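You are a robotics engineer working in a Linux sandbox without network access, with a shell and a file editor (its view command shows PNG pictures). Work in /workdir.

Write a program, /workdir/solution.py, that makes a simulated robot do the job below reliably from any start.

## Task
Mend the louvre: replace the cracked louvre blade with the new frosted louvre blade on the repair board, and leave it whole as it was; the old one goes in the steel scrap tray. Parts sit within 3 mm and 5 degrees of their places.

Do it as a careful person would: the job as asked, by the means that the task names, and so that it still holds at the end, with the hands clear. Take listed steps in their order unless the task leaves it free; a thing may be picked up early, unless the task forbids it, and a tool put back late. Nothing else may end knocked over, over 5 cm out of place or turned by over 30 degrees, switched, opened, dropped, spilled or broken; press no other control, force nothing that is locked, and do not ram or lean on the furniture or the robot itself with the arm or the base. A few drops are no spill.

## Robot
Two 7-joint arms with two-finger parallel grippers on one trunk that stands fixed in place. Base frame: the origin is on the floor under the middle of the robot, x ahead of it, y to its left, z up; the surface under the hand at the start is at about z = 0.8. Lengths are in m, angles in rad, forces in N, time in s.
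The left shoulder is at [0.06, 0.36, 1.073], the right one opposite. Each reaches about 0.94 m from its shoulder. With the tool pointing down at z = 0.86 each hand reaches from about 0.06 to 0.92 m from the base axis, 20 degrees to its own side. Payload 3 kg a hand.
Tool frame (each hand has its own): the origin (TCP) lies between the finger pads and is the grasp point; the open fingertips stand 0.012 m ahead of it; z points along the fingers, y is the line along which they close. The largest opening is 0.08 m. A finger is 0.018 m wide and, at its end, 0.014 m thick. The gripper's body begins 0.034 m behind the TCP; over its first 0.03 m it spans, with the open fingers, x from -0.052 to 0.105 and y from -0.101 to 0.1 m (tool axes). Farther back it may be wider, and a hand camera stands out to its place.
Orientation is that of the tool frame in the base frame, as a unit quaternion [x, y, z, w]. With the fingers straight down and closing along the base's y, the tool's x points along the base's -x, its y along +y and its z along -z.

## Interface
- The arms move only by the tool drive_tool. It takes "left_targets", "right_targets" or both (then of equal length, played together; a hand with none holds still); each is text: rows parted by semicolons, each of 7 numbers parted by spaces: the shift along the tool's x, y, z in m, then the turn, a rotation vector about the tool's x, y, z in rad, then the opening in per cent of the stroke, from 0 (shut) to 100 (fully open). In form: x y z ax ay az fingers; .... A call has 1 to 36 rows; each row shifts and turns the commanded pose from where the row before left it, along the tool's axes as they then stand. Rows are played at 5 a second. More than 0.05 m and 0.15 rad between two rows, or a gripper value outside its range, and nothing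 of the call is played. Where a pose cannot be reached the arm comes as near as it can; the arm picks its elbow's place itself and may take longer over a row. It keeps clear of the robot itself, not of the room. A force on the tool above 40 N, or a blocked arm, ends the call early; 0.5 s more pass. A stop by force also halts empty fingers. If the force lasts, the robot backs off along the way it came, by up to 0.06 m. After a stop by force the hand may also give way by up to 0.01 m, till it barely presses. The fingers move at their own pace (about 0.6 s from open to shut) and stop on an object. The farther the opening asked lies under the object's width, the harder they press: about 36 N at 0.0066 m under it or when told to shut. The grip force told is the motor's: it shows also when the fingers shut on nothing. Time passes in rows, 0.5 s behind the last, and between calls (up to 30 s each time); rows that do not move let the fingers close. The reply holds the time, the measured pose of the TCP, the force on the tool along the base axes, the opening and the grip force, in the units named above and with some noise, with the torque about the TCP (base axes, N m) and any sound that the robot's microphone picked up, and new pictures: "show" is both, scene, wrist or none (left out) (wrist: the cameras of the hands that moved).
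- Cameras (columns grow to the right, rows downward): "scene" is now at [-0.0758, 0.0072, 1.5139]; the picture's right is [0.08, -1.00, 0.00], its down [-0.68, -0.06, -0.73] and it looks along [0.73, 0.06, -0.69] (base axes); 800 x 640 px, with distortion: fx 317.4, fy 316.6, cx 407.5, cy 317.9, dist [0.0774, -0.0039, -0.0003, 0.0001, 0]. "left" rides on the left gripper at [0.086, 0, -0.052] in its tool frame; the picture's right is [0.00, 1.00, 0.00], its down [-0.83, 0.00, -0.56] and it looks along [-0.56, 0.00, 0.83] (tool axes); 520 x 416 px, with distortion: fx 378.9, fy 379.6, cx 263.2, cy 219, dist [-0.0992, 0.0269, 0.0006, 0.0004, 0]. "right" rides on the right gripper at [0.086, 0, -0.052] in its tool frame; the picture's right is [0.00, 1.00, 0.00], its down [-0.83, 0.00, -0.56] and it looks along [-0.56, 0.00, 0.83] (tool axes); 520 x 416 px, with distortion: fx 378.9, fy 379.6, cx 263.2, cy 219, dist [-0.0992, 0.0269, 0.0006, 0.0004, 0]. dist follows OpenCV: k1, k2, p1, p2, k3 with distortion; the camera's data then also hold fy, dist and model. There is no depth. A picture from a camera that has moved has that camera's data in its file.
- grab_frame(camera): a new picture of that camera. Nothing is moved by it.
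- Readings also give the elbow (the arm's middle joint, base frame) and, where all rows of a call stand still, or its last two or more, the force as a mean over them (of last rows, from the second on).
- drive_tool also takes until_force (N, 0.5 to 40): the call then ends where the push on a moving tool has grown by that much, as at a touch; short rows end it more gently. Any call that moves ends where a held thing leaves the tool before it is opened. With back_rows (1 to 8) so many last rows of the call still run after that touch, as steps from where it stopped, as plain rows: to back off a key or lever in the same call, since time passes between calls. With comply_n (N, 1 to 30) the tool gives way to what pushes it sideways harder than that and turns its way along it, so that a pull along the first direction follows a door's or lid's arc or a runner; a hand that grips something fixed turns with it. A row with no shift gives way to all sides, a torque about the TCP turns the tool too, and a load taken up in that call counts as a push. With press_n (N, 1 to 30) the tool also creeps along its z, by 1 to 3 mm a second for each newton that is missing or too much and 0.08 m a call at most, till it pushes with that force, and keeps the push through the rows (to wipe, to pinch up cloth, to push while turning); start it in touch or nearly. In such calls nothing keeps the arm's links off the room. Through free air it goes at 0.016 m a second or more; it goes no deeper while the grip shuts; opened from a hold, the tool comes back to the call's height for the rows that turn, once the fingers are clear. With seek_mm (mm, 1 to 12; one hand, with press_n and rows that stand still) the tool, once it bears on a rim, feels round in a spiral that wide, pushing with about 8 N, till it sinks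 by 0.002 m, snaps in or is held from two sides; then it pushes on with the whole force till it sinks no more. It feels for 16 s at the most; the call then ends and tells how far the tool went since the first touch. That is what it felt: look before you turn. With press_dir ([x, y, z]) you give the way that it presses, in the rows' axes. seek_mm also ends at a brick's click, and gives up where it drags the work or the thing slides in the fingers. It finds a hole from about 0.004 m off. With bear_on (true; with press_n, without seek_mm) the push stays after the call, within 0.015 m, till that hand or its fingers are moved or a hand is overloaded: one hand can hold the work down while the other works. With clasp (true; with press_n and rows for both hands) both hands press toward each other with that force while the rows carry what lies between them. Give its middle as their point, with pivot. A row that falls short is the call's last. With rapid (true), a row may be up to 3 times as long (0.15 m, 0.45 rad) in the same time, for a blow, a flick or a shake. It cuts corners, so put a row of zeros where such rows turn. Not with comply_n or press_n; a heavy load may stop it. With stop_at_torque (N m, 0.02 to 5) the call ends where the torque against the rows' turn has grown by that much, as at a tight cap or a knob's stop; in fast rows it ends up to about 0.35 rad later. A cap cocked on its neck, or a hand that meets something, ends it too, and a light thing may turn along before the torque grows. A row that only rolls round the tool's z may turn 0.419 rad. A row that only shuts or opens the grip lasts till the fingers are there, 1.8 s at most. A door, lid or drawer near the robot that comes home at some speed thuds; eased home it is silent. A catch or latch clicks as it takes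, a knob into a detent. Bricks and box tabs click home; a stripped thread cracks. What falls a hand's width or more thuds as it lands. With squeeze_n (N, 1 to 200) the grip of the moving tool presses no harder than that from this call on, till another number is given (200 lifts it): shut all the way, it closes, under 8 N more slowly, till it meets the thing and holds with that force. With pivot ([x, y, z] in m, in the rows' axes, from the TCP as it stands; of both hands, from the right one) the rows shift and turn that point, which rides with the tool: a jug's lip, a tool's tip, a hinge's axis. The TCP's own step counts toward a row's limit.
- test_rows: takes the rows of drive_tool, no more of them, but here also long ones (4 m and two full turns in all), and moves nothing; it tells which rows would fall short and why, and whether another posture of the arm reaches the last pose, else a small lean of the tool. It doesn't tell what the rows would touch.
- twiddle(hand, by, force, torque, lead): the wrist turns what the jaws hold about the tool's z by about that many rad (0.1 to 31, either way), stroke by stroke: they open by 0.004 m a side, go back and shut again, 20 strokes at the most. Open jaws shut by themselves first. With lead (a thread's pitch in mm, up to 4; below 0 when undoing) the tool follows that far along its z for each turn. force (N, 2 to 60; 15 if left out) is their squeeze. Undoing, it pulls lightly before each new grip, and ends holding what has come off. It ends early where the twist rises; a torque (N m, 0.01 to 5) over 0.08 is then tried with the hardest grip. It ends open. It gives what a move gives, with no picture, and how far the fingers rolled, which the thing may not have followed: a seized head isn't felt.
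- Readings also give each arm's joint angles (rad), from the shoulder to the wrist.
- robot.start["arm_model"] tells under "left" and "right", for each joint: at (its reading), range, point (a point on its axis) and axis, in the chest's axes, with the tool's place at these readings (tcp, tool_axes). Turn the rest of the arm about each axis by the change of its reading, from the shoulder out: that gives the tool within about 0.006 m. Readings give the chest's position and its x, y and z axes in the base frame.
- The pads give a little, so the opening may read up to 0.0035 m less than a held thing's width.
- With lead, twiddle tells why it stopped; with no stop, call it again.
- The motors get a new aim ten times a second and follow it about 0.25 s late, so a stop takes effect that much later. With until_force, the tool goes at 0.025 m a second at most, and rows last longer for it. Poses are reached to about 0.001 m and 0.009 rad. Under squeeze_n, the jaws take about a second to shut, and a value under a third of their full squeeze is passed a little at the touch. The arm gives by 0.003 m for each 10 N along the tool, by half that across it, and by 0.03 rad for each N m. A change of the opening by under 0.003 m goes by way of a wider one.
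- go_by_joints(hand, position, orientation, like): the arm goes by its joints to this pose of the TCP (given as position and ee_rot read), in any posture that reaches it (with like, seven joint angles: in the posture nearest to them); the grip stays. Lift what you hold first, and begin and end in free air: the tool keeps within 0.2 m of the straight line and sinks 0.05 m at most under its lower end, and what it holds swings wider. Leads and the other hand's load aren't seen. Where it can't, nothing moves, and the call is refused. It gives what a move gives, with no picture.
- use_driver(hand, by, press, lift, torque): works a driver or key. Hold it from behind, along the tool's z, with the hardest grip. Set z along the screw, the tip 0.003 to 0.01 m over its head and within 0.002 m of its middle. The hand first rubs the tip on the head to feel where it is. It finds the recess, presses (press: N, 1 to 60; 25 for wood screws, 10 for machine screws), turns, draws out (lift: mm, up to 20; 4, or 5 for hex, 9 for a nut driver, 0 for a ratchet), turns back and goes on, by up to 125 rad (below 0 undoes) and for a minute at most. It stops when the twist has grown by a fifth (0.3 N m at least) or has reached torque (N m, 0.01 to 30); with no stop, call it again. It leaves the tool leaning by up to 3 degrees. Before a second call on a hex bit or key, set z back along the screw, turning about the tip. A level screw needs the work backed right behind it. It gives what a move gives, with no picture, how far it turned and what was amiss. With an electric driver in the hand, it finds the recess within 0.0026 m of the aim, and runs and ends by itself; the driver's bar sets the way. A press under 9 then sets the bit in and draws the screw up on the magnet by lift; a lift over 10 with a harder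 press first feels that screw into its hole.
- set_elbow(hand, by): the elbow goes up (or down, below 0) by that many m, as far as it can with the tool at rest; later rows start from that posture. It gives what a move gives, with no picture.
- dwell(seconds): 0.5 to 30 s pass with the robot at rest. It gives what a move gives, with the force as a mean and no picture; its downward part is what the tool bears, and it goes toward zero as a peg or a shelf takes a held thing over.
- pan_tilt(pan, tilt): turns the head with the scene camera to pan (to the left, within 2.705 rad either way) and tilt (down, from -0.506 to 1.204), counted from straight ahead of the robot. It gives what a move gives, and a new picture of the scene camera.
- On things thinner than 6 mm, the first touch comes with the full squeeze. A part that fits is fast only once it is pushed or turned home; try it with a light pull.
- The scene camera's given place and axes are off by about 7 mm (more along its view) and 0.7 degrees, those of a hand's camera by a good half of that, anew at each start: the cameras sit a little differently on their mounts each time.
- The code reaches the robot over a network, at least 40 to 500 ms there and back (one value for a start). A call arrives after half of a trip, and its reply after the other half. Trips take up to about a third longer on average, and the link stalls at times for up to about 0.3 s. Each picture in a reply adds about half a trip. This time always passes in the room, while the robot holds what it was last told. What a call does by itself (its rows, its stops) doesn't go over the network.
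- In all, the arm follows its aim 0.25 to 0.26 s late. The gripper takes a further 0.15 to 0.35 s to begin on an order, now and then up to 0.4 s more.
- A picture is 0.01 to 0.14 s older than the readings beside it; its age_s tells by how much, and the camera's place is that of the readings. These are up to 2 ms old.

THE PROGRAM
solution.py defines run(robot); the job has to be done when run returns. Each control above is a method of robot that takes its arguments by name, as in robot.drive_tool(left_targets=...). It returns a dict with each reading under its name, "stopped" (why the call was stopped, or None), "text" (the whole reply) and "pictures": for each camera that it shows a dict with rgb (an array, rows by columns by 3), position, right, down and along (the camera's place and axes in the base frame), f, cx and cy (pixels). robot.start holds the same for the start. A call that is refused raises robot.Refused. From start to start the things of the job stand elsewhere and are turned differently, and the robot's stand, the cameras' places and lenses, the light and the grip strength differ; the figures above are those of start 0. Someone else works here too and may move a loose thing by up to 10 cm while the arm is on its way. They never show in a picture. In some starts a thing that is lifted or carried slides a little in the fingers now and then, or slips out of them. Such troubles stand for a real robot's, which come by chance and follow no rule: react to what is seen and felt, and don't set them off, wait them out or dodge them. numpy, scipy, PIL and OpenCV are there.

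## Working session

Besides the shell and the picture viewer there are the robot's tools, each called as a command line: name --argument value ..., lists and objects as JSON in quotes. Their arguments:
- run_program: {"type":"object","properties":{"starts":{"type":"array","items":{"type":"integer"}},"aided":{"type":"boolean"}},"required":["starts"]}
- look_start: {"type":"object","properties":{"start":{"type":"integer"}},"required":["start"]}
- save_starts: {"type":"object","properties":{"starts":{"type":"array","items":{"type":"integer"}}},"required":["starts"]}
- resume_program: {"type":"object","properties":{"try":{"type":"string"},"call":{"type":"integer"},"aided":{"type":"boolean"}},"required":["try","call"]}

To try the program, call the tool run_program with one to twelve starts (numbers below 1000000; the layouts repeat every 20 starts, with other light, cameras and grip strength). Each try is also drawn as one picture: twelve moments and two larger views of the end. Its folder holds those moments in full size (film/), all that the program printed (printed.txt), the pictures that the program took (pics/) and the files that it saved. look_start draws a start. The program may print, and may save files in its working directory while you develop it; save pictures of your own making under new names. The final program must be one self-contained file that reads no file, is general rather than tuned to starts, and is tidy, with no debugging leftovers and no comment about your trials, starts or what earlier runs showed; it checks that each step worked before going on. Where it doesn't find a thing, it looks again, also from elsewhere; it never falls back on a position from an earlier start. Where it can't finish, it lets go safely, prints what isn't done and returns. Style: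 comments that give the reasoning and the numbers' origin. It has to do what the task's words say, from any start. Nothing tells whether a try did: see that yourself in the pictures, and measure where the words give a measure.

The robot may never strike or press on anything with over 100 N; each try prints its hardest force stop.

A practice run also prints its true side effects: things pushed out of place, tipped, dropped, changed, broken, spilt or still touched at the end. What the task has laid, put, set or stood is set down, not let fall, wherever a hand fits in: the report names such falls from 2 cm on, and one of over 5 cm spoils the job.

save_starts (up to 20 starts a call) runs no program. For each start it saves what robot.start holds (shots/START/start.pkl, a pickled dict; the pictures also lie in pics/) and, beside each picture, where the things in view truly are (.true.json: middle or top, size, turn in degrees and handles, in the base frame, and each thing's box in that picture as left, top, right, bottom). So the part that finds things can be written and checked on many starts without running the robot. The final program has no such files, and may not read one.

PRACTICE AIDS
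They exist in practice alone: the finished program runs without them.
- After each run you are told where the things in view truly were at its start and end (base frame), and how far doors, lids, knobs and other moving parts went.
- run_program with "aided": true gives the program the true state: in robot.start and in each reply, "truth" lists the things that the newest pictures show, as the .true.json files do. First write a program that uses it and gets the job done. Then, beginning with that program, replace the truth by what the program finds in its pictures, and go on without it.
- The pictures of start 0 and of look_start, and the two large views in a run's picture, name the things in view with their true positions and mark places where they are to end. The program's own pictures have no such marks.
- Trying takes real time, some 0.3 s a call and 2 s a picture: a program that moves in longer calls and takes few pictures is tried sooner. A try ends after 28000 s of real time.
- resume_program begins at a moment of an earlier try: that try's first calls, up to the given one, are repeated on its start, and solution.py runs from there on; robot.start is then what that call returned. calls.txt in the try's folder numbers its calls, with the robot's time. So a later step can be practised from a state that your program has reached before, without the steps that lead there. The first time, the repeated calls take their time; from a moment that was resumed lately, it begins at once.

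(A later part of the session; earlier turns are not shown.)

```bash
cd /workdir && cat src/c_hand.py src/d_job.py src/z_run.py; cat dev/build.sh dev/debug.py
```

```text
# ---------------------------------------------------------------- moving

class Hand:
    """One arm. aim is where its tool was last told to be, pose where it was last read.
    What it holds is load (a shape), at the pose grip in the tool frame."""

    def __init__(self, robot, side):
        self.robot, self.side = robot, side
        self.out = 1 if side == "left" else -1
        self.read(robot.start)
        self.aim, self.opening = self.pose, min(self.gap, STROKE)
        self.load, self.grip, self.width = [], np.eye(4), 0.0

    def read(self, reply):
        turn = Rotation.from_quat(reply[self.side + "_ee_rot"]).as_matrix()
        self.pose = pose(reply[self.side + "_position"], turn)
        self.gap = reply[self.side + "_finger_gap"]

    @property
    def shape(self):
        return placed(self.pose, hand_shape(self.gap))

    @property
    def held(self):
        """The load's pose in the base frame."""
        return self.pose @ self.grip

    def play(self, steps, **options):
        """Drive through (pose, opening) pairs, one row each; returns why it was stopped, if so."""
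        for first in range(0, len(steps), 36):
            rows = []
            for goal, opening in steps[first:first + 36]:
                step = inv(self.aim) @ goal
                rows.append(" ".join(f"{n:.6f}" for n in (*step[:3, 3], *rotvec(step), 100 * opening / STROKE)))
                self.aim, self.opening = goal, opening
            reply = self.robot.drive_tool(**{self.side + "_targets": "; ".join(rows)}, **options)
            self.read(reply)
            if reply["stopped"]:
                self.aim = self.pose
                return reply["stopped"]
        return None

    def steps(self, way, step, turn=0.13):
        """Rows of at most step (m) and turn (rad) through the poses of way."""
        out = []
        for start, goal in zip([self.aim, *way], way):
            distance, angle = difference(start, goal)
            count = int(max(1, np.ceil(distance / step), np.ceil(angle / turn)))
            out += [(between(start, goal, (k + 1) / count), self.opening) for k in range(count)]
        return out

    def go(self, *way, step=0.035, opening=None):
        """Move through free air and come to rest."""
        if opening is not None:
            self.opening = opening
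        stopped = self.play(self.steps([*way, way[-1]], step))
        self.check_load()
        distance, angle = difference(self.pose, way[-1])
        if stopped or distance > 0.01 or angle > 0.05:
            self.aim = self.pose
            raise Failed(f"the {self.side} hand did not get where it was sent ({stopped or 'out of reach'})")

    def settle(self):
        """Take out what the tool is off its aim, about 1 mm after a long move. Turns of less
        than 0.005 rad are left, as the joints stick at first and would then overshoot."""
        goal, self.aim = self.aim, self.pose
        if difference(self.pose, goal)[1] < 0.005:
            self.aim = pose(self.pose[:3, 3], goal[:3, :3])
        self.go(goal)

    def feel(self, *way, force=3.0):
        """Creep along way; True if a touch ended it. The louvre only slides at 5 N or more."""
        stopped = self.play(self.steps(way, 3 * MM, 0.03), until_force=force)
        self.check_load()
        return stopped is not None

    def fingers(self, opening, squeeze=200):
        """Open or shut on the spot; four rows and the call's end outlast the fingers' travel."""
        self.play([(self.aim, opening)] * 4, squeeze_n=squeeze)

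    def take(self, shape, place, width):
        """Note what the shut fingers hold; False if the gap is not that thing's width."""
        if abs(self.gap - width) > 3 * MM:
            return False
        self.load, self.grip, self.width = shape, inv(self.pose) @ place, width
        return True

    def let_go(self, opening):
        self.load = []
        self.fingers(opening)

    def check_load(self):
        if self.load and self.gap < self.width - 3 * MM:
            self.load = []
            raise Slipped(f"a part slipped out of the {self.side} hand")


def looking(eye, target, down):
    """The tool pose from which its camera looks from eye at target, with down low in the picture."""
    along = unit(np.subtract(target, eye))
    right = unit(np.cross(down, along))
    return pose(eye, np.column_stack([right, np.cross(along, right), along])) @ inv(CAMERA_ON_TOOL)


# ---------------------------------------------------------------- the job

TRIES = 3
KEEPER_WIDTH = 0.016
BLADE_THICKNESS = 0.005
# A part in the fingers may have slid or turned between the pads, but they keep its middle plane.
PADS = tool_axes(EY, EZ)
HELD = (4 * MM, 4 * MM, 1 * MM, 0.015, 0.015, 0.06)
# The keeper is held from above, just over its tab.
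ON_KEEPER = shift(z=0.221) @ DOWN


def at_blade(hand, depth, flatter=0.0):
    """The tool in a blade's frame: fingers across its front edge, the TCP depth inside that edge.
    Each hand turns its camera to its own side, which its wrist reaches with the elbow up."""
    return shift(x=depth - BLADE_HALF_WIDTH) @ turned(EY, -flatter) @ tool_axes(EX, hand.out * EZ)


def leaning(angle):
    """The tool pointing left and down at this angle, its camera toward the robot."""
    return tool_axes((0, np.cos(angle), -np.sin(angle)), (0, np.sin(angle), np.cos(angle)))


class Job:
    def __init__(self, robot):
        self.robot = robot
        self.left, self.right = Hand(robot, "left"), Hand(robot, "right")
        self.mounts = {camera: mount_prior(0.2 * MM, 0.0007) for camera in ("left", "right", "scene")}
        self.louvre = self.rack = self.tray = self.slot = None
        self.blades, self.keeper_in = {0, 1, 2}, True

    # ------------------------------------------------------------ looking

    @property
    def louvre_boxes(self):
        return louvre_shape(self.blades, self.keeper_in)

    @property
    def seat(self):
        return self.louvre @ SEATS[self.slot]

    def other(self, hand):
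        return self.left if hand is self.right else self.right

    def look(self, hand):
        picture = self.robot.grab_frame(camera=hand.side)["pictures"][hand.side]
        return View(hand.side, picture, self.mounts[hand.side][0], hand.shape[:4] + self.other(hand).shape)

    def loads(self, but=None):
        return [b for hand in (self.left, self.right) if hand is not but for b in placed(hand.held, hand.load)]

    def locate(self, view, boxes, guess, name, others=(), enough=0.55):
        """A standing thing's pose: fitted from where it was, else sought ever wider round there."""
        others = [*others, *self.loads()]
        target = Target(boxes, guess, STANDING)
        fit([view], [target], self.mounts, others=others)
        if view.support(target.shape, others) > 0.62 and difference(guess, target.pose)[0] < 2 * MM:
            return target.pose
        for reach, swing in ((0.02, 4 * DEG), (0.12, 30 * DEG)):
            if find(view, target, self.mounts, (reach, reach, 0), swing, others) > enough:
                return target.pose
        raise Failed(f"the {name} was not seen")

    def see_louvre(self, hand):
        view = self.look(hand)
        self.louvre = self.locate(view, self.louvre_boxes, self.louvre, "louvre", enough=0.45)
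        return view

    def see_tray(self):
        view, others = self.look(self.right), placed(self.louvre, self.louvre_boxes) + self.loads()
        tray = Target(TRAY, search(view, TRAY, self.tray, (0.12, 0.12, 0), 25 * DEG, others, 1)[0], STANDING)
        fit([view], [tray], self.mounts, others=others)
        if view.support(tray.shape, others) < 0.25:
            raise Failed("the tray was not seen")
        self.tray = tray.pose

    def rest(self, hand):
        hand.go(pose((0.40, self.louvre[1, 3] + 0.36 * hand.out, 1.2)) @ DOWN)

    def survey(self):
        scene = View("scene", self.robot.start["pictures"]["scene"], np.zeros(6))
        self.louvre = spot_louvre(scene)
        self.rack = search(scene, RACK + RACK_BLOCK + placed(RACK_SEAT, BLADE),
                           pose(self.louvre[:3, 3] + (0, 0.2, 0)), (0.12, 0.10, 0), 15 * DEG, keep=1)[0]
        self.tray = pose(self.louvre[:3, 3] + (0, -0.24, 0))
        self.rest(self.left)
        views, places = [], []
        for hand in (self.right, self.left):
            overview = looking((-0.20, 0.06 * hand.out, 0.37), (0, 0.03 * hand.out, 0.11), EX)
            near = shift(y=0.03 * hand.out) @ SEATS[1] @ at_blade(hand, -0.11)
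            for place in (overview, near):
                hand.go(self.louvre @ place, opening=STROKE)
                view = self.look(hand)
                louvre = Target(self.louvre_boxes, self.louvre, (20 * MM, 20 * MM, 6 * MM, 0.01, 0.01, 0.2))
                reaches = [((0.012, 0.012, 0.008), 2 * DEG), ((0.025, 0.025, 0.008), 5 * DEG), ((0.12, 0.12, 0), 30 * DEG),
                           ((0.012, 0.012, 0.008), 2 * DEG)]
                if not any(find(view, louvre, self.mounts, *reach) > 0.62 for reach in reaches[not views:]):
                    raise Failed("the louvre was not seen")
                views.append(view)
                places.append(louvre.pose)
                self.louvre = pose((*louvre.pose[:2, 3], BOARD_Z), heading(louvre.pose) * EZ)
            hand.go(self.louvre @ shift(-0.13, 0.04 * hand.out, 0.33) @ DOWN)
            if hand is self.right:
                self.rest(hand)
        place, errors = hand_eye(views, places)
        louvre = Target(self.louvre_boxes, place, STANDING)
        self.mounts.update(fit(views, [louvre], {side: (error, np.diag(HAND_MOUNT ** 2)) for side, error in errors.items()},
                               (2.5, 1.5, 1.5)))
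        self.louvre = louvre.pose
        self.slot = 1

    def measure(self, holder):
        """Fit the louvre and what holder holds to a picture from each hand."""
        own, across = self.look(holder), self.look(self.other(holder))
        self.louvre = self.locate(across, self.louvre_boxes, self.louvre, "louvre", enough=0.45)
        louvre = Target(self.louvre_boxes, self.louvre, STANDING)
        pads, others = holder.pose @ PADS, self.loads(but=holder)
        in_pads = inv(pads) @ holder.held
        part = Target(placed(in_pads, holder.load), pads, HELD)
        find(across, part, self.mounts, (0.012, 0.012, 0), 8 * DEG, louvre.shape + others)
        fit([own, across], [louvre, part], self.mounts, (6, 4, 2.5, 1.5, 1.5), others)
        self.louvre, holder.grip = louvre.pose, inv(holder.pose) @ part.pose @ in_pads

    def way_round(self, hand):
        """From in front of the slots to beside the louvre, a blade's half length clear of it."""
        return [self.louvre @ shift(-0.13, 0, 0.25) @ turned(EY, 75 * DEG) @ at_blade(hand, BLADE_HALF_WIDTH),
                self.louvre @ pose((-0.145, 0.12 * hand.out, 0.27), (0, 0, -45 * DEG * hand.out)) @ DOWN]

    def aside(self, hand):
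        """Where a hand waits with the keeper, its camera on the slots."""
        return self.louvre @ pose((-0.13, 0.21 * hand.out, 0.37), (0, 0, -25 * DEG * hand.out)) @ DOWN

    # ------------------------------------------------------------ steps

    def lift_keeper(self, hand):
        top = KEEPER_SEAT @ ON_KEEPER
        hand.go(self.louvre @ shift(-0.04, 0, 0.07) @ top, self.louvre @ shift(z=0.05) @ top, opening=0.04)
        self.see_louvre(hand)
        hand.go(self.louvre @ shift(z=0.038) @ top)
        hand.settle()
        if hand.feel(self.louvre @ top):
            raise Failed("the hand met something above the keeper")
        hand.fingers(0)
        if not hand.take(KEEPER, self.louvre @ KEEPER_SEAT, KEEPER_WIDTH):
            raise Failed("the keeper was missed")
        self.keeper_in = False
        hand.go(shift(z=0.026) @ hand.aim, step=0.006)
        hand.go(self.louvre @ shift(-0.08, 0, 0.06) @ top, self.aside(hand), step=0.025)

    def seat_keeper(self, hand):
        other = self.other(hand)

        def holding(out, high):
            return self.louvre @ shift(-out, 0, high) @ KEEPER_SEAT @ inv(hand.grip)

        hand.go(holding(0.08, 0.06), holding(0.02, 0.03), step=0.02)
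        eye = (-0.045 - 0.025 * other.out, -0.062 + 0.283 * other.out, 0.35)
        other.go(self.louvre @ looking(eye, (-0.04, -0.062, 0.125), EZ), opening=STROKE)
        for _ in range(2):
            self.measure(hand)
            hand.go(holding(0, 0.016), step=0.005)
            hand.settle()
        hand.feel(holding(0, -0.002))
        self.measure(hand)
        if (inv(self.louvre @ KEEPER_SEAT) @ hand.held)[2, 3] > 0.003:
            raise Failed("the keeper would not go in")
        hand.let_go(0.04)
        self.keeper_in = True
        hand.go(shift(z=0.05) @ hand.aim, step=0.015)
        self.see_louvre(other)
        self.rest(other)
        self.rest(hand)

    def pull_old_blade(self):
        hand = self.right
        flatter = 9 * DEG
        hand.go(*self.way_round(hand)[::-1], self.seat @ at_blade(hand, -0.06, flatter),
                self.seat @ at_blade(hand, -0.04, flatter), opening=0.02)
        self.see_louvre(hand)
        hand.go(self.seat @ at_blade(hand, -0.02, flatter))
        hand.settle()
        hand.feel(self.seat @ at_blade(hand, 0.002, flatter))
        hand.fingers(0, squeeze=10)
        hand.go(self.seat @ shift(x=-0.018) @ at_blade(hand, 0.002), step=0.002)
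        hand.fingers(0)
        if not hand.take(BLADE, self.seat @ shift(x=-0.018), BLADE_THICKNESS):
            raise Failed("the cracked blade was missed")
        self.blades.remove(self.slot)
        hand.go(self.seat @ shift(x=-0.09) @ at_blade(hand, 0.002), step=0.006)

    def scrap_old_blade(self):
        hand = self.right
        above = shift(-0.08, -0.02, 0.28) @ leaning(85 * DEG)
        hand.go(*self.way_round(hand), self.tray @ above, step=0.025)
        self.see_tray()
        foot = self.tray @ shift(0, TRAY_HALF_WIDTH - 0.007, TRAY_FLOOR + 0.0015)
        touch = foot @ leaning(57 * DEG) @ shift(z=-0.078)
        hand.go(shift(z=0.10) @ touch, shift(z=0.008) @ touch, step=0.02)
        hand.feel(shift(z=-0.006) @ touch, force=4)
        hand.load = []
        steps = []
        for share in np.linspace(0, 1, 14):
            tilt, gap = (54 - 32 * share) * DEG, min(0.028, 0.011 + 0.04 * share)
            edge = shift(0, -0.08 * np.cos(tilt), 0.08 * np.sin(tilt))
            steps.append((foot @ edge @ leaning((57 + 10 * share) * DEG) @ shift(y=gap / 2 - 0.002), gap))
        hand.play(steps[:1] * 2 + steps)
        hand.go(hand.aim @ shift(z=-0.02), step=0.005)
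        hand.go(shift(z=0.12) @ hand.aim, self.tray @ above)
        self.look(hand)
        self.rest(hand)

    def take_new_blade(self):
        hand = self.left
        louvre = placed(self.louvre, self.louvre_boxes)
        hand.go(self.rack @ looking((-0.15, 0.09, 0.33), (0, 0, 0.04), EX), opening=STROKE)
        view = self.look(hand)
        self.rack = self.locate(view, RACK + RACK_BLOCK + placed(RACK_SEAT, BLADE), self.rack, "rack", louvre, 0.45)
        blade = Target(BLADE, self.rack @ RACK_SEAT, (0.3 * MM, 20 * MM, 1 * MM, 0.015, 0.05, 0.002))
        rack = Target(RACK + RACK_BLOCK, self.rack, STANDING)
        fit([view], [rack, blade], self.mounts, others=louvre)
        self.rack = rack.pose
        top = apply(inv(self.rack) @ blade.pose, (-BLADE_HALF_WIDTH, 0, 0))
        middle = top[0]

        def grasp(x, up=0.0, aside=0.0):
            return self.rack @ shift(x, top[1] + aside, top[2] - 0.004 + up) @ DOWN

        def room(x):
            return min(clearance(placed(grasp(x, up), hand_shape(0.025)), louvre) for up in (0, 0.025))

        places = sorted(np.arange(-0.08, 0.051, 0.005), key=lambda x: max(-x, 1.6 * x))
        place = next(x for x in places if room(x) > 0.008)
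        slid = float(np.clip(place, -0.055, 0.025))
        hand.go(grasp(place, 0.15, 0.06), grasp(place, 0.025, 0.06), grasp(place, 0.025), opening=0.025, step=0.025)
        hand.settle()
        hand.feel(grasp(place))
        if abs(slid - middle) > 0.015:
            hand.fingers(0)
            hand.go(grasp(place, 0.002), grasp(place + slid - middle, 0.002), grasp(place + slid - middle), step=0.008)
            hand.fingers(0.025)
            hand.go(grasp(place), step=0.015)
            middle = slid
        hand.fingers(0)
        if not hand.take(BLADE, grasp(middle) @ inv(at_blade(hand, 0.004)), BLADE_THICKNESS):
            raise Failed("the new blade was missed")
        hand.go(grasp(place, 0.026), step=0.008)
        hand.go(grasp(place, 0.03, 0.06), grasp(place, 0.18, 0.06), grasp(-0.13, 0.19, 0.03), step=0.02)

    def insert_new_blade(self):
        hand = self.left

        def holding(out, high=0.0):
            return self.seat @ shift(-out, 0, high) @ inv(hand.grip)

        hand.go(*self.way_round(hand)[::-1], holding(0.10), holding(0.09, 1.5 * MM), step=0.025)
        for _ in range(2):
            self.measure(hand)
            hand.go(holding(0.075, 1.5 * MM), step=0.005)
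            hand.settle()
        depth = inv(hand.grip)[0, 3] + BLADE_HALF_WIDTH
        if hand.feel(holding(0.056, 1.5 * MM), holding(0.052, 0.6 * MM), holding(0.013 + depth, 0.6 * MM), force=4):
            raise Failed("the new blade would not go in")
        self.look(self.right)
        hand.let_go(0.02)
        hand.go(self.seat @ at_blade(hand, -0.04, 9 * DEG), step=0.008)
        self.look(self.right)
        hand.fingers(0)
        hand.feel(self.seat @ at_blade(hand, 0.002 - FINGERTIP, 9 * DEG), force=2.5)
        hand.go(self.seat @ at_blade(hand, -0.06, 9 * DEG), step=0.02)
        self.blades.add(self.slot)
        self.see_louvre(hand)
        hand.go(*self.way_round(hand))
        self.rest(hand)


def run(robot):
    job = Job(robot)
    try:
        job.survey()
        job.lift_keeper(job.left)
        job.pull_old_blade()
        job.scrap_old_blade()
        job.seat_keeper(job.left)
        job.lift_keeper(job.right)
        job.take_new_blade()
        job.insert_new_blade()
        job.seat_keeper(job.right)
    except Failed as why:
        print("Not done:", why)
#!/bin/bash
cd /workdir; if [ "$1" = final ]; then cat src/[a-z]_*.py > solution.py; else cat src/[a-z]_*.py dev/debug.py > solution.py; fi; python3 -m py_compile solution.py && wc -l solution.py


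# ======== development hooks
import pickle, sys, time, traceback
np.set_printoptions(suppress=True, precision=2, linewidth=220)
_OUT = []
def _p(*a): _OUT.append(' '.join(str(x) for x in a))
def _six(p): return np.r_[p[:3, 3] * 1e3, rotvec(p) * 1e3].round(1)
def _where():
    f = sys._getframe(2); names = []
    while f:
        if isinstance(f.f_locals.get('self'), Job) and f.f_code.co_name not in ('work', 'attempt'): names.append(f'{f.f_code.co_name}:{f.f_lineno}')
        f = f.f_back
    return '/'.join(names[::-1][:2])
class _Spy:
    def __init__(s, r): s.r = r; s.start = r.start; s.Refused = r.Refused; s.n = 0; s.pics = 0; s.log = [s.strip(r.start)]; s.seen = {}; s.note(r.start); s.last = r.start
    def strip(s, rep): return {k: ({c: {a: b for a, b in p.items() if a != 'rgb'} for c, p in v.items()} if k == 'pictures' else v) for k, v in rep.items()}
    def note(s, rep):
        for t in rep.get('truth') or []:
            nm = t['name']
            if nm in ('louvre frame', 'steel scrap tray', 'repair board'):
                v = np.array(list(t.get('centre', t.get('top')))[:2] + [t['yaw'] / 1000]) * 1e3
                if nm not in s.seen or np.abs(v - s.seen[nm]).max() > 1.5: _p('   TRUTH', nm, v); s.seen[nm] = v
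    def __getattr__(s, k):
        fn = getattr(s.r, k)
        def call(**a):
            rep = fn(**a); s.n += 1; s.pics += len(rep['pictures']); s.last = rep; s.log.append(s.strip(rep)); s.note(rep)
            if rep['pictures']: _p('   pic', s.pics, list(rep['pictures']), 'call', s.n)
            snd = [l for l in rep['text'].split('\n') if any(w in l for w in ('sound', 'hear', 'microphone', 'short', 'reach'))]
            if snd: _p('   SAID', s.n, snd)
            return rep
        return call
_play = Hand.play
def _play2(self, steps, **o):
    r = _play(self, steps, **o); rep = self.robot.last; s = self.side
    _p(f"#{self.robot.n} t{rep['clock']} {_where()} {s[0]} rows {len(steps)} at {self.pose[:3,3]*1e3} err {_six(inv(steps[-1][0]) @ self.pose)} F {rep[s+'_contact_force']} gap {self.gap} q {np.round(rep[s+'_joint angles'],1)}", (r or '')[:110])
    return r
Hand.play = _play2
_fit, _find, _IN = fit, find, []
def _note(kind, views, targets, oth, t0):
    for t in targets:
        rest = [b for u in targets if u is not t for b in u.shape] + oth
        _p('  ', kind, _where(), [v.camera[0] + str(getattr(v, 'n', '')) for v in views], len(t.boxes), 'at', t.pose[:3, 3] * 1e3, round(heading(t.pose) / DEG, 2), 'moved', _six(inv(t.guess) @ t.pose), 'sup', [round(v.support(t.shape, rest), 2) for v in views], '%.1fs' % (time.time() - t0))
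    _FITS.append(([(getattr(v, 'n', 0), v.camera, v.mount, v.in_the_way) for v in views], [(t.boxes, t.guess, t.spread, t.pose) for t in targets], oth))
def fit(views, targets, mounts, *a, **k):
    t0 = time.time(); r = _fit(views, targets, mounts, *a, **k)
    if _IN: return r
    _note('fit', views, targets, list(k.get('others', a[1] if len(a) > 1 else ())), t0)
    if len(views) > 2: _p('   mounts', {c: (m[0] * 1e3, np.sqrt(np.diag(m[1])) * 1e3) for c, m in r.items() if c != 'scene'})
    return r
def find(view, target, mounts, reach, swing, others=(), *a, **k):
    t0 = time.time(); _IN.append(1)
    try: r = _find(view, target, mounts, reach, swing, others, *a, **k)
    finally: _IN.pop()
    _note('find%.0f' % (reach[0] * 1e3), [view], [target], list(others), t0)
    return r
_FITS = []
_vinit = View.__init__
def _vinit2(self, *a, **k): _vinit(self, *a, **k); self.n = _SPY[0].pics if _SPY else 0
View.__init__ = _vinit2
_finit = Failed.__init__
def _finit2(self, *a): _finit(self, *a); _p('   FAILED', _where(), a)
Failed.__init__ = _finit2
_SPY = []
_run = run
def run(robot):
    spy = _Spy(robot); _SPY[:] = [spy]
    try: _run(spy)
    except Exception: traceback.print_exc(file=sys.stdout)
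    pickle.dump((spy.log, _FITS), open('log.pkl', 'wb')); open('dbg.txt', 'w').write('\n'.join(_OUT) + '\n')
```

```bash
cd /workdir && cat dev/show.py dev/slides.py dev/t15.py dev/t13.py dev/lib.py dev/dry.py dev/dry_patch.py; ls runs; ls runs/009* 
```

```text
# show.py run [call numbers...] : overlays of the last fit on each picture
from lib import *
import os
run='/workdir/runs/%03d_start%s'%(int(sys.argv[1].split('/')[0]),sys.argv[1].split('/')[1])
log,fits=pickle.load(open(run+'/log.pkl','rb'))
want=[a for a in sys.argv[2:] if not a.startswith('-')]
opt={a[1]:a[2:] for a in sys.argv[2:] if a.startswith('-')}
s=float(opt.get('s',1.2)); cols=int(opt.get('c',3))
ims=[]
for k,f in enumerate(sorted(glob.glob(run+'/pics/*.png'))):
    cam=os.path.basename(f)[:-4].split('_')[1]; n=max(0,k-2)
    if (want and str(n) not in want) or (not want and n==0): continue
    use=[(v,F) for F in fits for v in F[0] if v[0]==n and v[1]==cam]
    if use and 'r' not in opt:
        v,F=use[-1]; V=View(cam,loadpic(f),v[2],list(v[3])+list(F[2])); im=overlay(V,[placed(t[3],t[0]) for t in F[1]],s)
    else: im=overlay(View(cam,loadpic(f),np.zeros(6)),[],s)
    im=cv2.resize(im,(int(520*s),int(416*s)),interpolation=cv2.INTER_AREA)
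    cv2.putText(im,f'{n} {cam}',(4,16),0,0.6,(0,255,255),2); ims.append(im)
cols=min(cols,len(ims))
while len(ims)%cols: ims.append(ims[0]*0)
cv2.imwrite('/workdir/v/m.png',np.vstack([np.hstack(ims[i:i+cols]) for i in range(0,len(ims),cols)]))
from lib import *
for run in sys.argv[1:]:
    d,fs,(log,fits)=runpics(run); print('==',run); last={}
    r={}
    for n,r1 in enumerate(log):
        r={**r,**r1}
        if not r.get('truth') or not r['pictures']: continue
        for s in('left','right'):
            if not 0.003<r[s+'_finger_gap']<0.018: last.pop(s,None); continue
            T=pose(r[s+'_position'],Rotation.from_quat(r[s+'_ee_rot']).as_matrix()); want='keeper' if r[s+'_finger_gap']>0.012 else 'blade'
            c=[(apply(inv(T),t['centre'])*1e3,t) for t in r['truth'] if want in t['name'] and 'centre' in t]
            if not c: continue
            p,t=min(c,key=lambda x:np.linalg.norm(x[0]))
            if np.linalg.norm(p)<160 and (s not in last or np.abs(p-last[s]).max()>2): print(n,r['clock'],s,want,p.round(1),'tilt',t.get('tilt'),'gap',r[s+'_finger_gap'],'F',r[s+'_gripper_force']); last[s]=p
from t9 import *
HELD=(4*MM,4*MM,0.7*MM,0.006,0.006,0.06); rng=np.random.default_rng(1)
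for run in sys.argv[1:]:
    d,fs,fits,log,m,L,sup=calib(run)
    for f in [f for f in fits if len(f[0])==2 and len(f[1])==2 and len(f[1][0][0])>=20]:
        vs,(lt,pt),oth=f; kp=len(pt[0])==2; pads=pt[1]
        if abs(pads[:3,3]-(loadpic(fs[vs[0][0]])['position'])).max()>0.11: continue
        shape=KEEPER if kp else BLADE; nom=levelled(pt[0][0][0]@inv(shape[0][0]),0)
        if kp: nom=inv(PADS)@inv(ON_KEEPER)
        res=[]
        for k in range(3):
            dist=np.eye(4) if k==0 else pose((rng.uniform(-.01,.01),rng.uniform(-.012,.02),0),(0,0,rng.uniform(-.2,.2)))
            own,ac=[runview(fs,v[0],m[v[1]][0],v[3]) for v in vs]; lou=Target(louvre_shape(*state(lt)),L,STANDING); part=Target(placed(dist@nom,shape),pads,HELD); t0=time.time()
            s=fit_held(own,ac,lou,part,m,list(oth)); P=part.pose@dist@nom
            rel=inv(lou.pose@(KEEPER_SEAT if kp else SEATS[1]))@P
            res.append(str(six(rel) if k==0 else (six(rel)-r0)[[0,2 if kp else 1]])+' %.2f'%s)
            if k==0: r0=six(rel); res.append('own %.2f in-pads %s'%(own.support(part.shape,lou.shape),six(inv(pads)@part.pose)))
        print(run,vs[0][0],'K' if kp else 'B',*res,'%.0fs'%(time.time()-t0))
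from t9 import *
import lib
src=open('/workdir/src/b_vision.py').read(); exec(src[src.index('def spot_tray'):].replace("return best[1]","return best").replace("(0.04,","(0,"),lib.__dict__)
for run,n in [('8/0',3),('8/0',8),('8/10',3),('8/10',8),('9/21',7),('9/22',7),('9/30',7),('9/34',7),('9/35',7),('8/14',3),('8/15',3)][int(sys.argv[1])::2]:
    d,fs,(log,fits)=runpics(run); fr,rk,tr=truth(int(run.split('/')[1]))
    f=[f for f in fits if f[0][0][0]==n][-1]; v=f[0][0]; mt=[u[2] for g in fits for u in g[0] if u[1]=='right'][-1]; V=runview(fs,n,mt,v[3]); oth=f[2]; t0=time.time()
    g=pose(fr[:3,3]*[1,1,0]+(0,-.235,BOARD_Z)); s,p=lib.spot_tray(V,g,oth); t1=time.time()
    s2,p2=lib.spot_tray(V,g,oth+placed(tr,[box((-112,112),(-57,57),(0,40))]))
    print(run,n,xyy(p)-xyy(tr),round(s,3),'without',round(s2,3),'%.1f'%(t1-t0))
import sys,json,glob,pickle,time
import numpy as np, cv2
np.set_printoptions(suppress=True,precision=2,linewidth=200)
exec(''.join(open(f).read() for f in sorted(glob.glob('/workdir/src/[a-y]_*.py'))))
def loadpic(f):
    d=json.load(open(f[:-4]+'.json')); d={k:(np.array(v) if isinstance(v,list) else v) for k,v in d.items()}
    d['rgb']=cv2.imread(f)[:,:,::-1].copy(); return d
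def truth(i):
    t=json.load(open(f'/workdir/shots/{i%20}/pics/000_scene.true.json'))['things']
    g=lambda n:[x for x in t if x['name']==n]
    fr=g('louvre frame')[0]; nb=[b for b in g('frosted louvre blade') if b['tilt']>80][0]; tr=g('steel scrap tray')[0]
    P=lambda c,y: pose((c[0],c[1],BOARD_Z),(0,0,y*DEG))
    return P(fr['centre'],fr['yaw']+90),P(nb['centre'],nb['yaw']),P(tr['top'],tr['yaw']+90)
def xyy(p): return np.array([p[0,3]*1e3,p[1,3]*1e3,heading(p)/DEG])
def overlay(v,shapes,s=2):
    im=cv2.resize((255*(np.clip(v.rgb[:,:,::-1],0,255)/255.)**0.8).astype(np.uint8),None,fx=s,fy=s,interpolation=cv2.INTER_CUBIC)
    cols=[(255,0,255),(0,255,0),(255,255,0),(0,255,255)]
    for k,sh in enumerate(shapes):
        for x,y in v.outline(sh,[b for o in shapes if o is not sh for b in o],0.0015)[1]: im[int((y+.5)*s),int((x+.5)*s)]=cols[k%4]
    return im
def runpics(run):
    d='/workdir/runs/%03d_start%s'%(int(run.split('/')[0]),run.split('/')[1])
    fs=sorted(glob.glob(d+'/pics/*.png'))[2:]
    return d,fs,pickle.load(open(d+'/log.pkl','rb'))
def runview(fs,n,mount=None,way=None):
    cam=fs[n].split('_')[-1][:-4]
    v=View(cam,loadpic(fs[n]),np.zeros(6) if mount is None else mount)
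    v.in_the_way=list(way) if way is not None else placed(v.told@inv(CAMERA_ON_TOOL),hand_shape(0.08)[:4]) if cam!='scene' else []
    return v
def six(p): return np.r_[p[:3,3]*1e3,rotvec(p)*1e3].round(1)
# dry run of the motions on true layouts, printing small clearances
from lib import *
import lib, kin
exec(open('/workdir/src/z_run.py').read(),lib.__dict__)
class R:
    class Refused(Exception): pass
    def __init__(s,i): s.start=pickle.load(open(f'/workdir/shots/{i}/start.pkl','rb'))
def where():
    f=sys._getframe(2); n=[]
    while f:
        if isinstance(f.f_locals.get('self'),lib.Job): n.append(f'{f.f_code.co_name}:{f.f_lineno}')
        f=f.f_back
    return n[-1]
def segd(a,b,c,d):
    t=np.linspace(0,1,12)[:,None]; return np.linalg.norm((a+t*(b-a))[:,None]-(c+t*(d-c))[None],axis=2).min()
def fast(some,others):
    A=[b for b in some if any(np.linalg.norm(b[0][:3,3]-o[0][:3,3])<np.linalg.norm(b[1])+np.linalg.norm(o[1])+0.03 for o in others)]
    B=[o for o in others if any(np.linalg.norm(b[0][:3,3]-o[0][:3,3])<np.linalg.norm(b[1])+np.linalg.norm(o[1])+0.03 for b in A)]
    if not(A and B): return 1
    least=1
    for f,g in((A,B),(B,A)):
        pts=np.vstack([apply(m,UNIT(h)) for m,h in f])
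        for m,h in g:
            o=np.abs((pts-m[:3,3])@m[:3,:3])-h; least=min(least,(np.linalg.norm(np.maximum(o,0),axis=1)+np.minimum(o.max(1),0)).min())
    return least
_U={}
def UNIT(h):
    k=tuple(np.round(h,5))
    if k not in _U: _U[k]=edge_points([(np.eye(4),h)],0.006)[0]
    return _U[k]
res={}
for i in [int(a) for a in sys.argv[1:]] or range(20):
    fr,rk,tr=truth(i); robot=R(i); J=[None]; Q={}; K={n:kin.Kin(robot.start,n) for n in('left','right')}
    P={}
    for n in K: Q[n]=K[n].at.copy(); P[n]=K[n].fk(Q[n])[3]
    def play(h,steps,**o):
        j=J[0]; oth=j.left if h is j.right else j.right; w=where()
        def rec(k,v,lim):
            if v<lim: d=res.setdefault((w,h.side[0],k),{}); d[i]=min(d.get(i,9),v)
        prev=h.aim
        for k,(g,op) in enumerate(steps):
            big=difference(prev,g)[0]>0.008 or difference(prev,g)[1]>0.05 or k==len(steps)-1
            if not big: continue
            prev=g
            gap=max(op,h.width if h.load else 0); sh=placed(g,hand_shape(gap)); ld=placed(g@h.grip,h.load)
            lou=placed(fr,louvre_shape(j.blades,j.keeper_in,False)); rack=placed(rk,RACK+RACK_BLOCK+(placed(RACK_SEAT,BLADE) if not J[1] else [])); tray=placed(tr,TRAY)
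            bench=[box((-300,300),(-400,400),(-20,0),fr)]
            rec('body-louvre',fast(sh[4:],lou),0.008); rec('body-rest',fast(sh[4:],rack+tray+bench),0.010)
            rec('fing',fast(sh[:4],lou+rack+tray),0.004)
            if ld: rec('load',fast(ld,lou+rack+tray),0.008); rec('load-hand',fast(ld,oth.shape+placed(oth.held,oth.load)),0.015)
            rec('hands',fast(sh,oth.shape),0.03)
            if oth.load: rec('hand-oload',fast(sh,placed(oth.held,oth.load)),0.015)
            q,e,m,Pn=K[h.side].ik(g[:3,3],g[:3,:3],Q[h.side],16); Q[h.side]=q; P[h.side]=Pn
            rec('ik',-e,-0.003)
            a,b=P['left'],P['right']
            rec('arms',min(segd(a[x],a[y],b[u],b[v]) for x,y in((3,4),(4,6)) for u,v in((3,4),(4,6)))-0.15,0.02)
        h.aim,h.opening=steps[-1]; h.pose=h.aim; h.gap=max(h.opening,h.width if h.load else 0)
    def take(h,shape,place,width):
        h.load,h.grip,h.width=shape,inv(h.pose)@place,width; h.gap=width
        if h.side=='left' and shape is lib.BLADE: J[1]=True
        return True
    lib.Hand.play=play; lib.Hand.take=take
    lib.spot_louvre=lambda v:fr; lib.search=lambda *a,**k:rk; lib.fit=lambda v,t,m,*a,**k:m
    lib.Job.look=lambda s,h:None
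    lib.Job.locate=lambda s,v,b,g,name,*a,**k:{'louvre':fr,'tray':tr,'rack':rk}[name]
    if hasattr(lib,'DRY'): pass
    init=lib.Job.__dict__.get('_i',lib.Job.__init__); lib.Job._i=init
    def ini(s,r): init(s,r); J[:]=[s,False]
    lib.Job.__init__=ini
    exec(open('/workdir/dev/dry_patch.py').read())
    lib.run(robot)
src=''.join(open(f).read() for f in sorted(glob.glob('/workdir/src/[a-y]_*.py'))).split('\n')
for k,d in sorted(res.items(),key=lambda r:int(r[0][0].split(':')[1])):
    v=np.array(list(d.values()))
    if k[2] in('fing','hand-oload') and np.ptp(v)<0.002 and len(d)>1: continue
    print(*k,{i:round(v*1e3) for i,v in d.items()},'|',src[int(k[0].split(':')[1])-1].strip()[:50])
lib.search=lambda *a,**k:[rk]
def _find(v,t,*a,**k):
    if len(t.boxes)>5: t.pose=fr
    return 1
lib.find=_find
lib.hand_eye=lambda v,p:(fr,{})
def _st(s): s.tray=tr
lib.Job.see_tray=_st
002_start1
003_start0
004_start0
005_start0
006_start0
007_start0
008_start0
008_start10
008_start14
008_start15
009_start21
009_start22
009_start30
009_start34
009_start35
009_start37
runs/009_start21:
calls.txt
dbg.txt
film
film.png
log.pkl
pics
printed.txt
solution.py

runs/009_start22:
calls.txt
dbg.txt
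film
film.png
log.pkl
pics
printed.txt
solution.py

runs/009_start30:
calls.txt
dbg.txt
film
film.png
log.pkl
pics
printed.txt
solution.py

runs/009_start34:
calls.txt
dbg.txt
film
film.png
log.pkl
pics
printed.txt
solution.py

runs/009_start35:
calls.txt
dbg.txt
film
film.png
log.pkl
pics
printed.txt
solution.py

runs/009_start37:
dbg.txt
film
film.png
log.pkl
pics
printed.txt
solution.py
```

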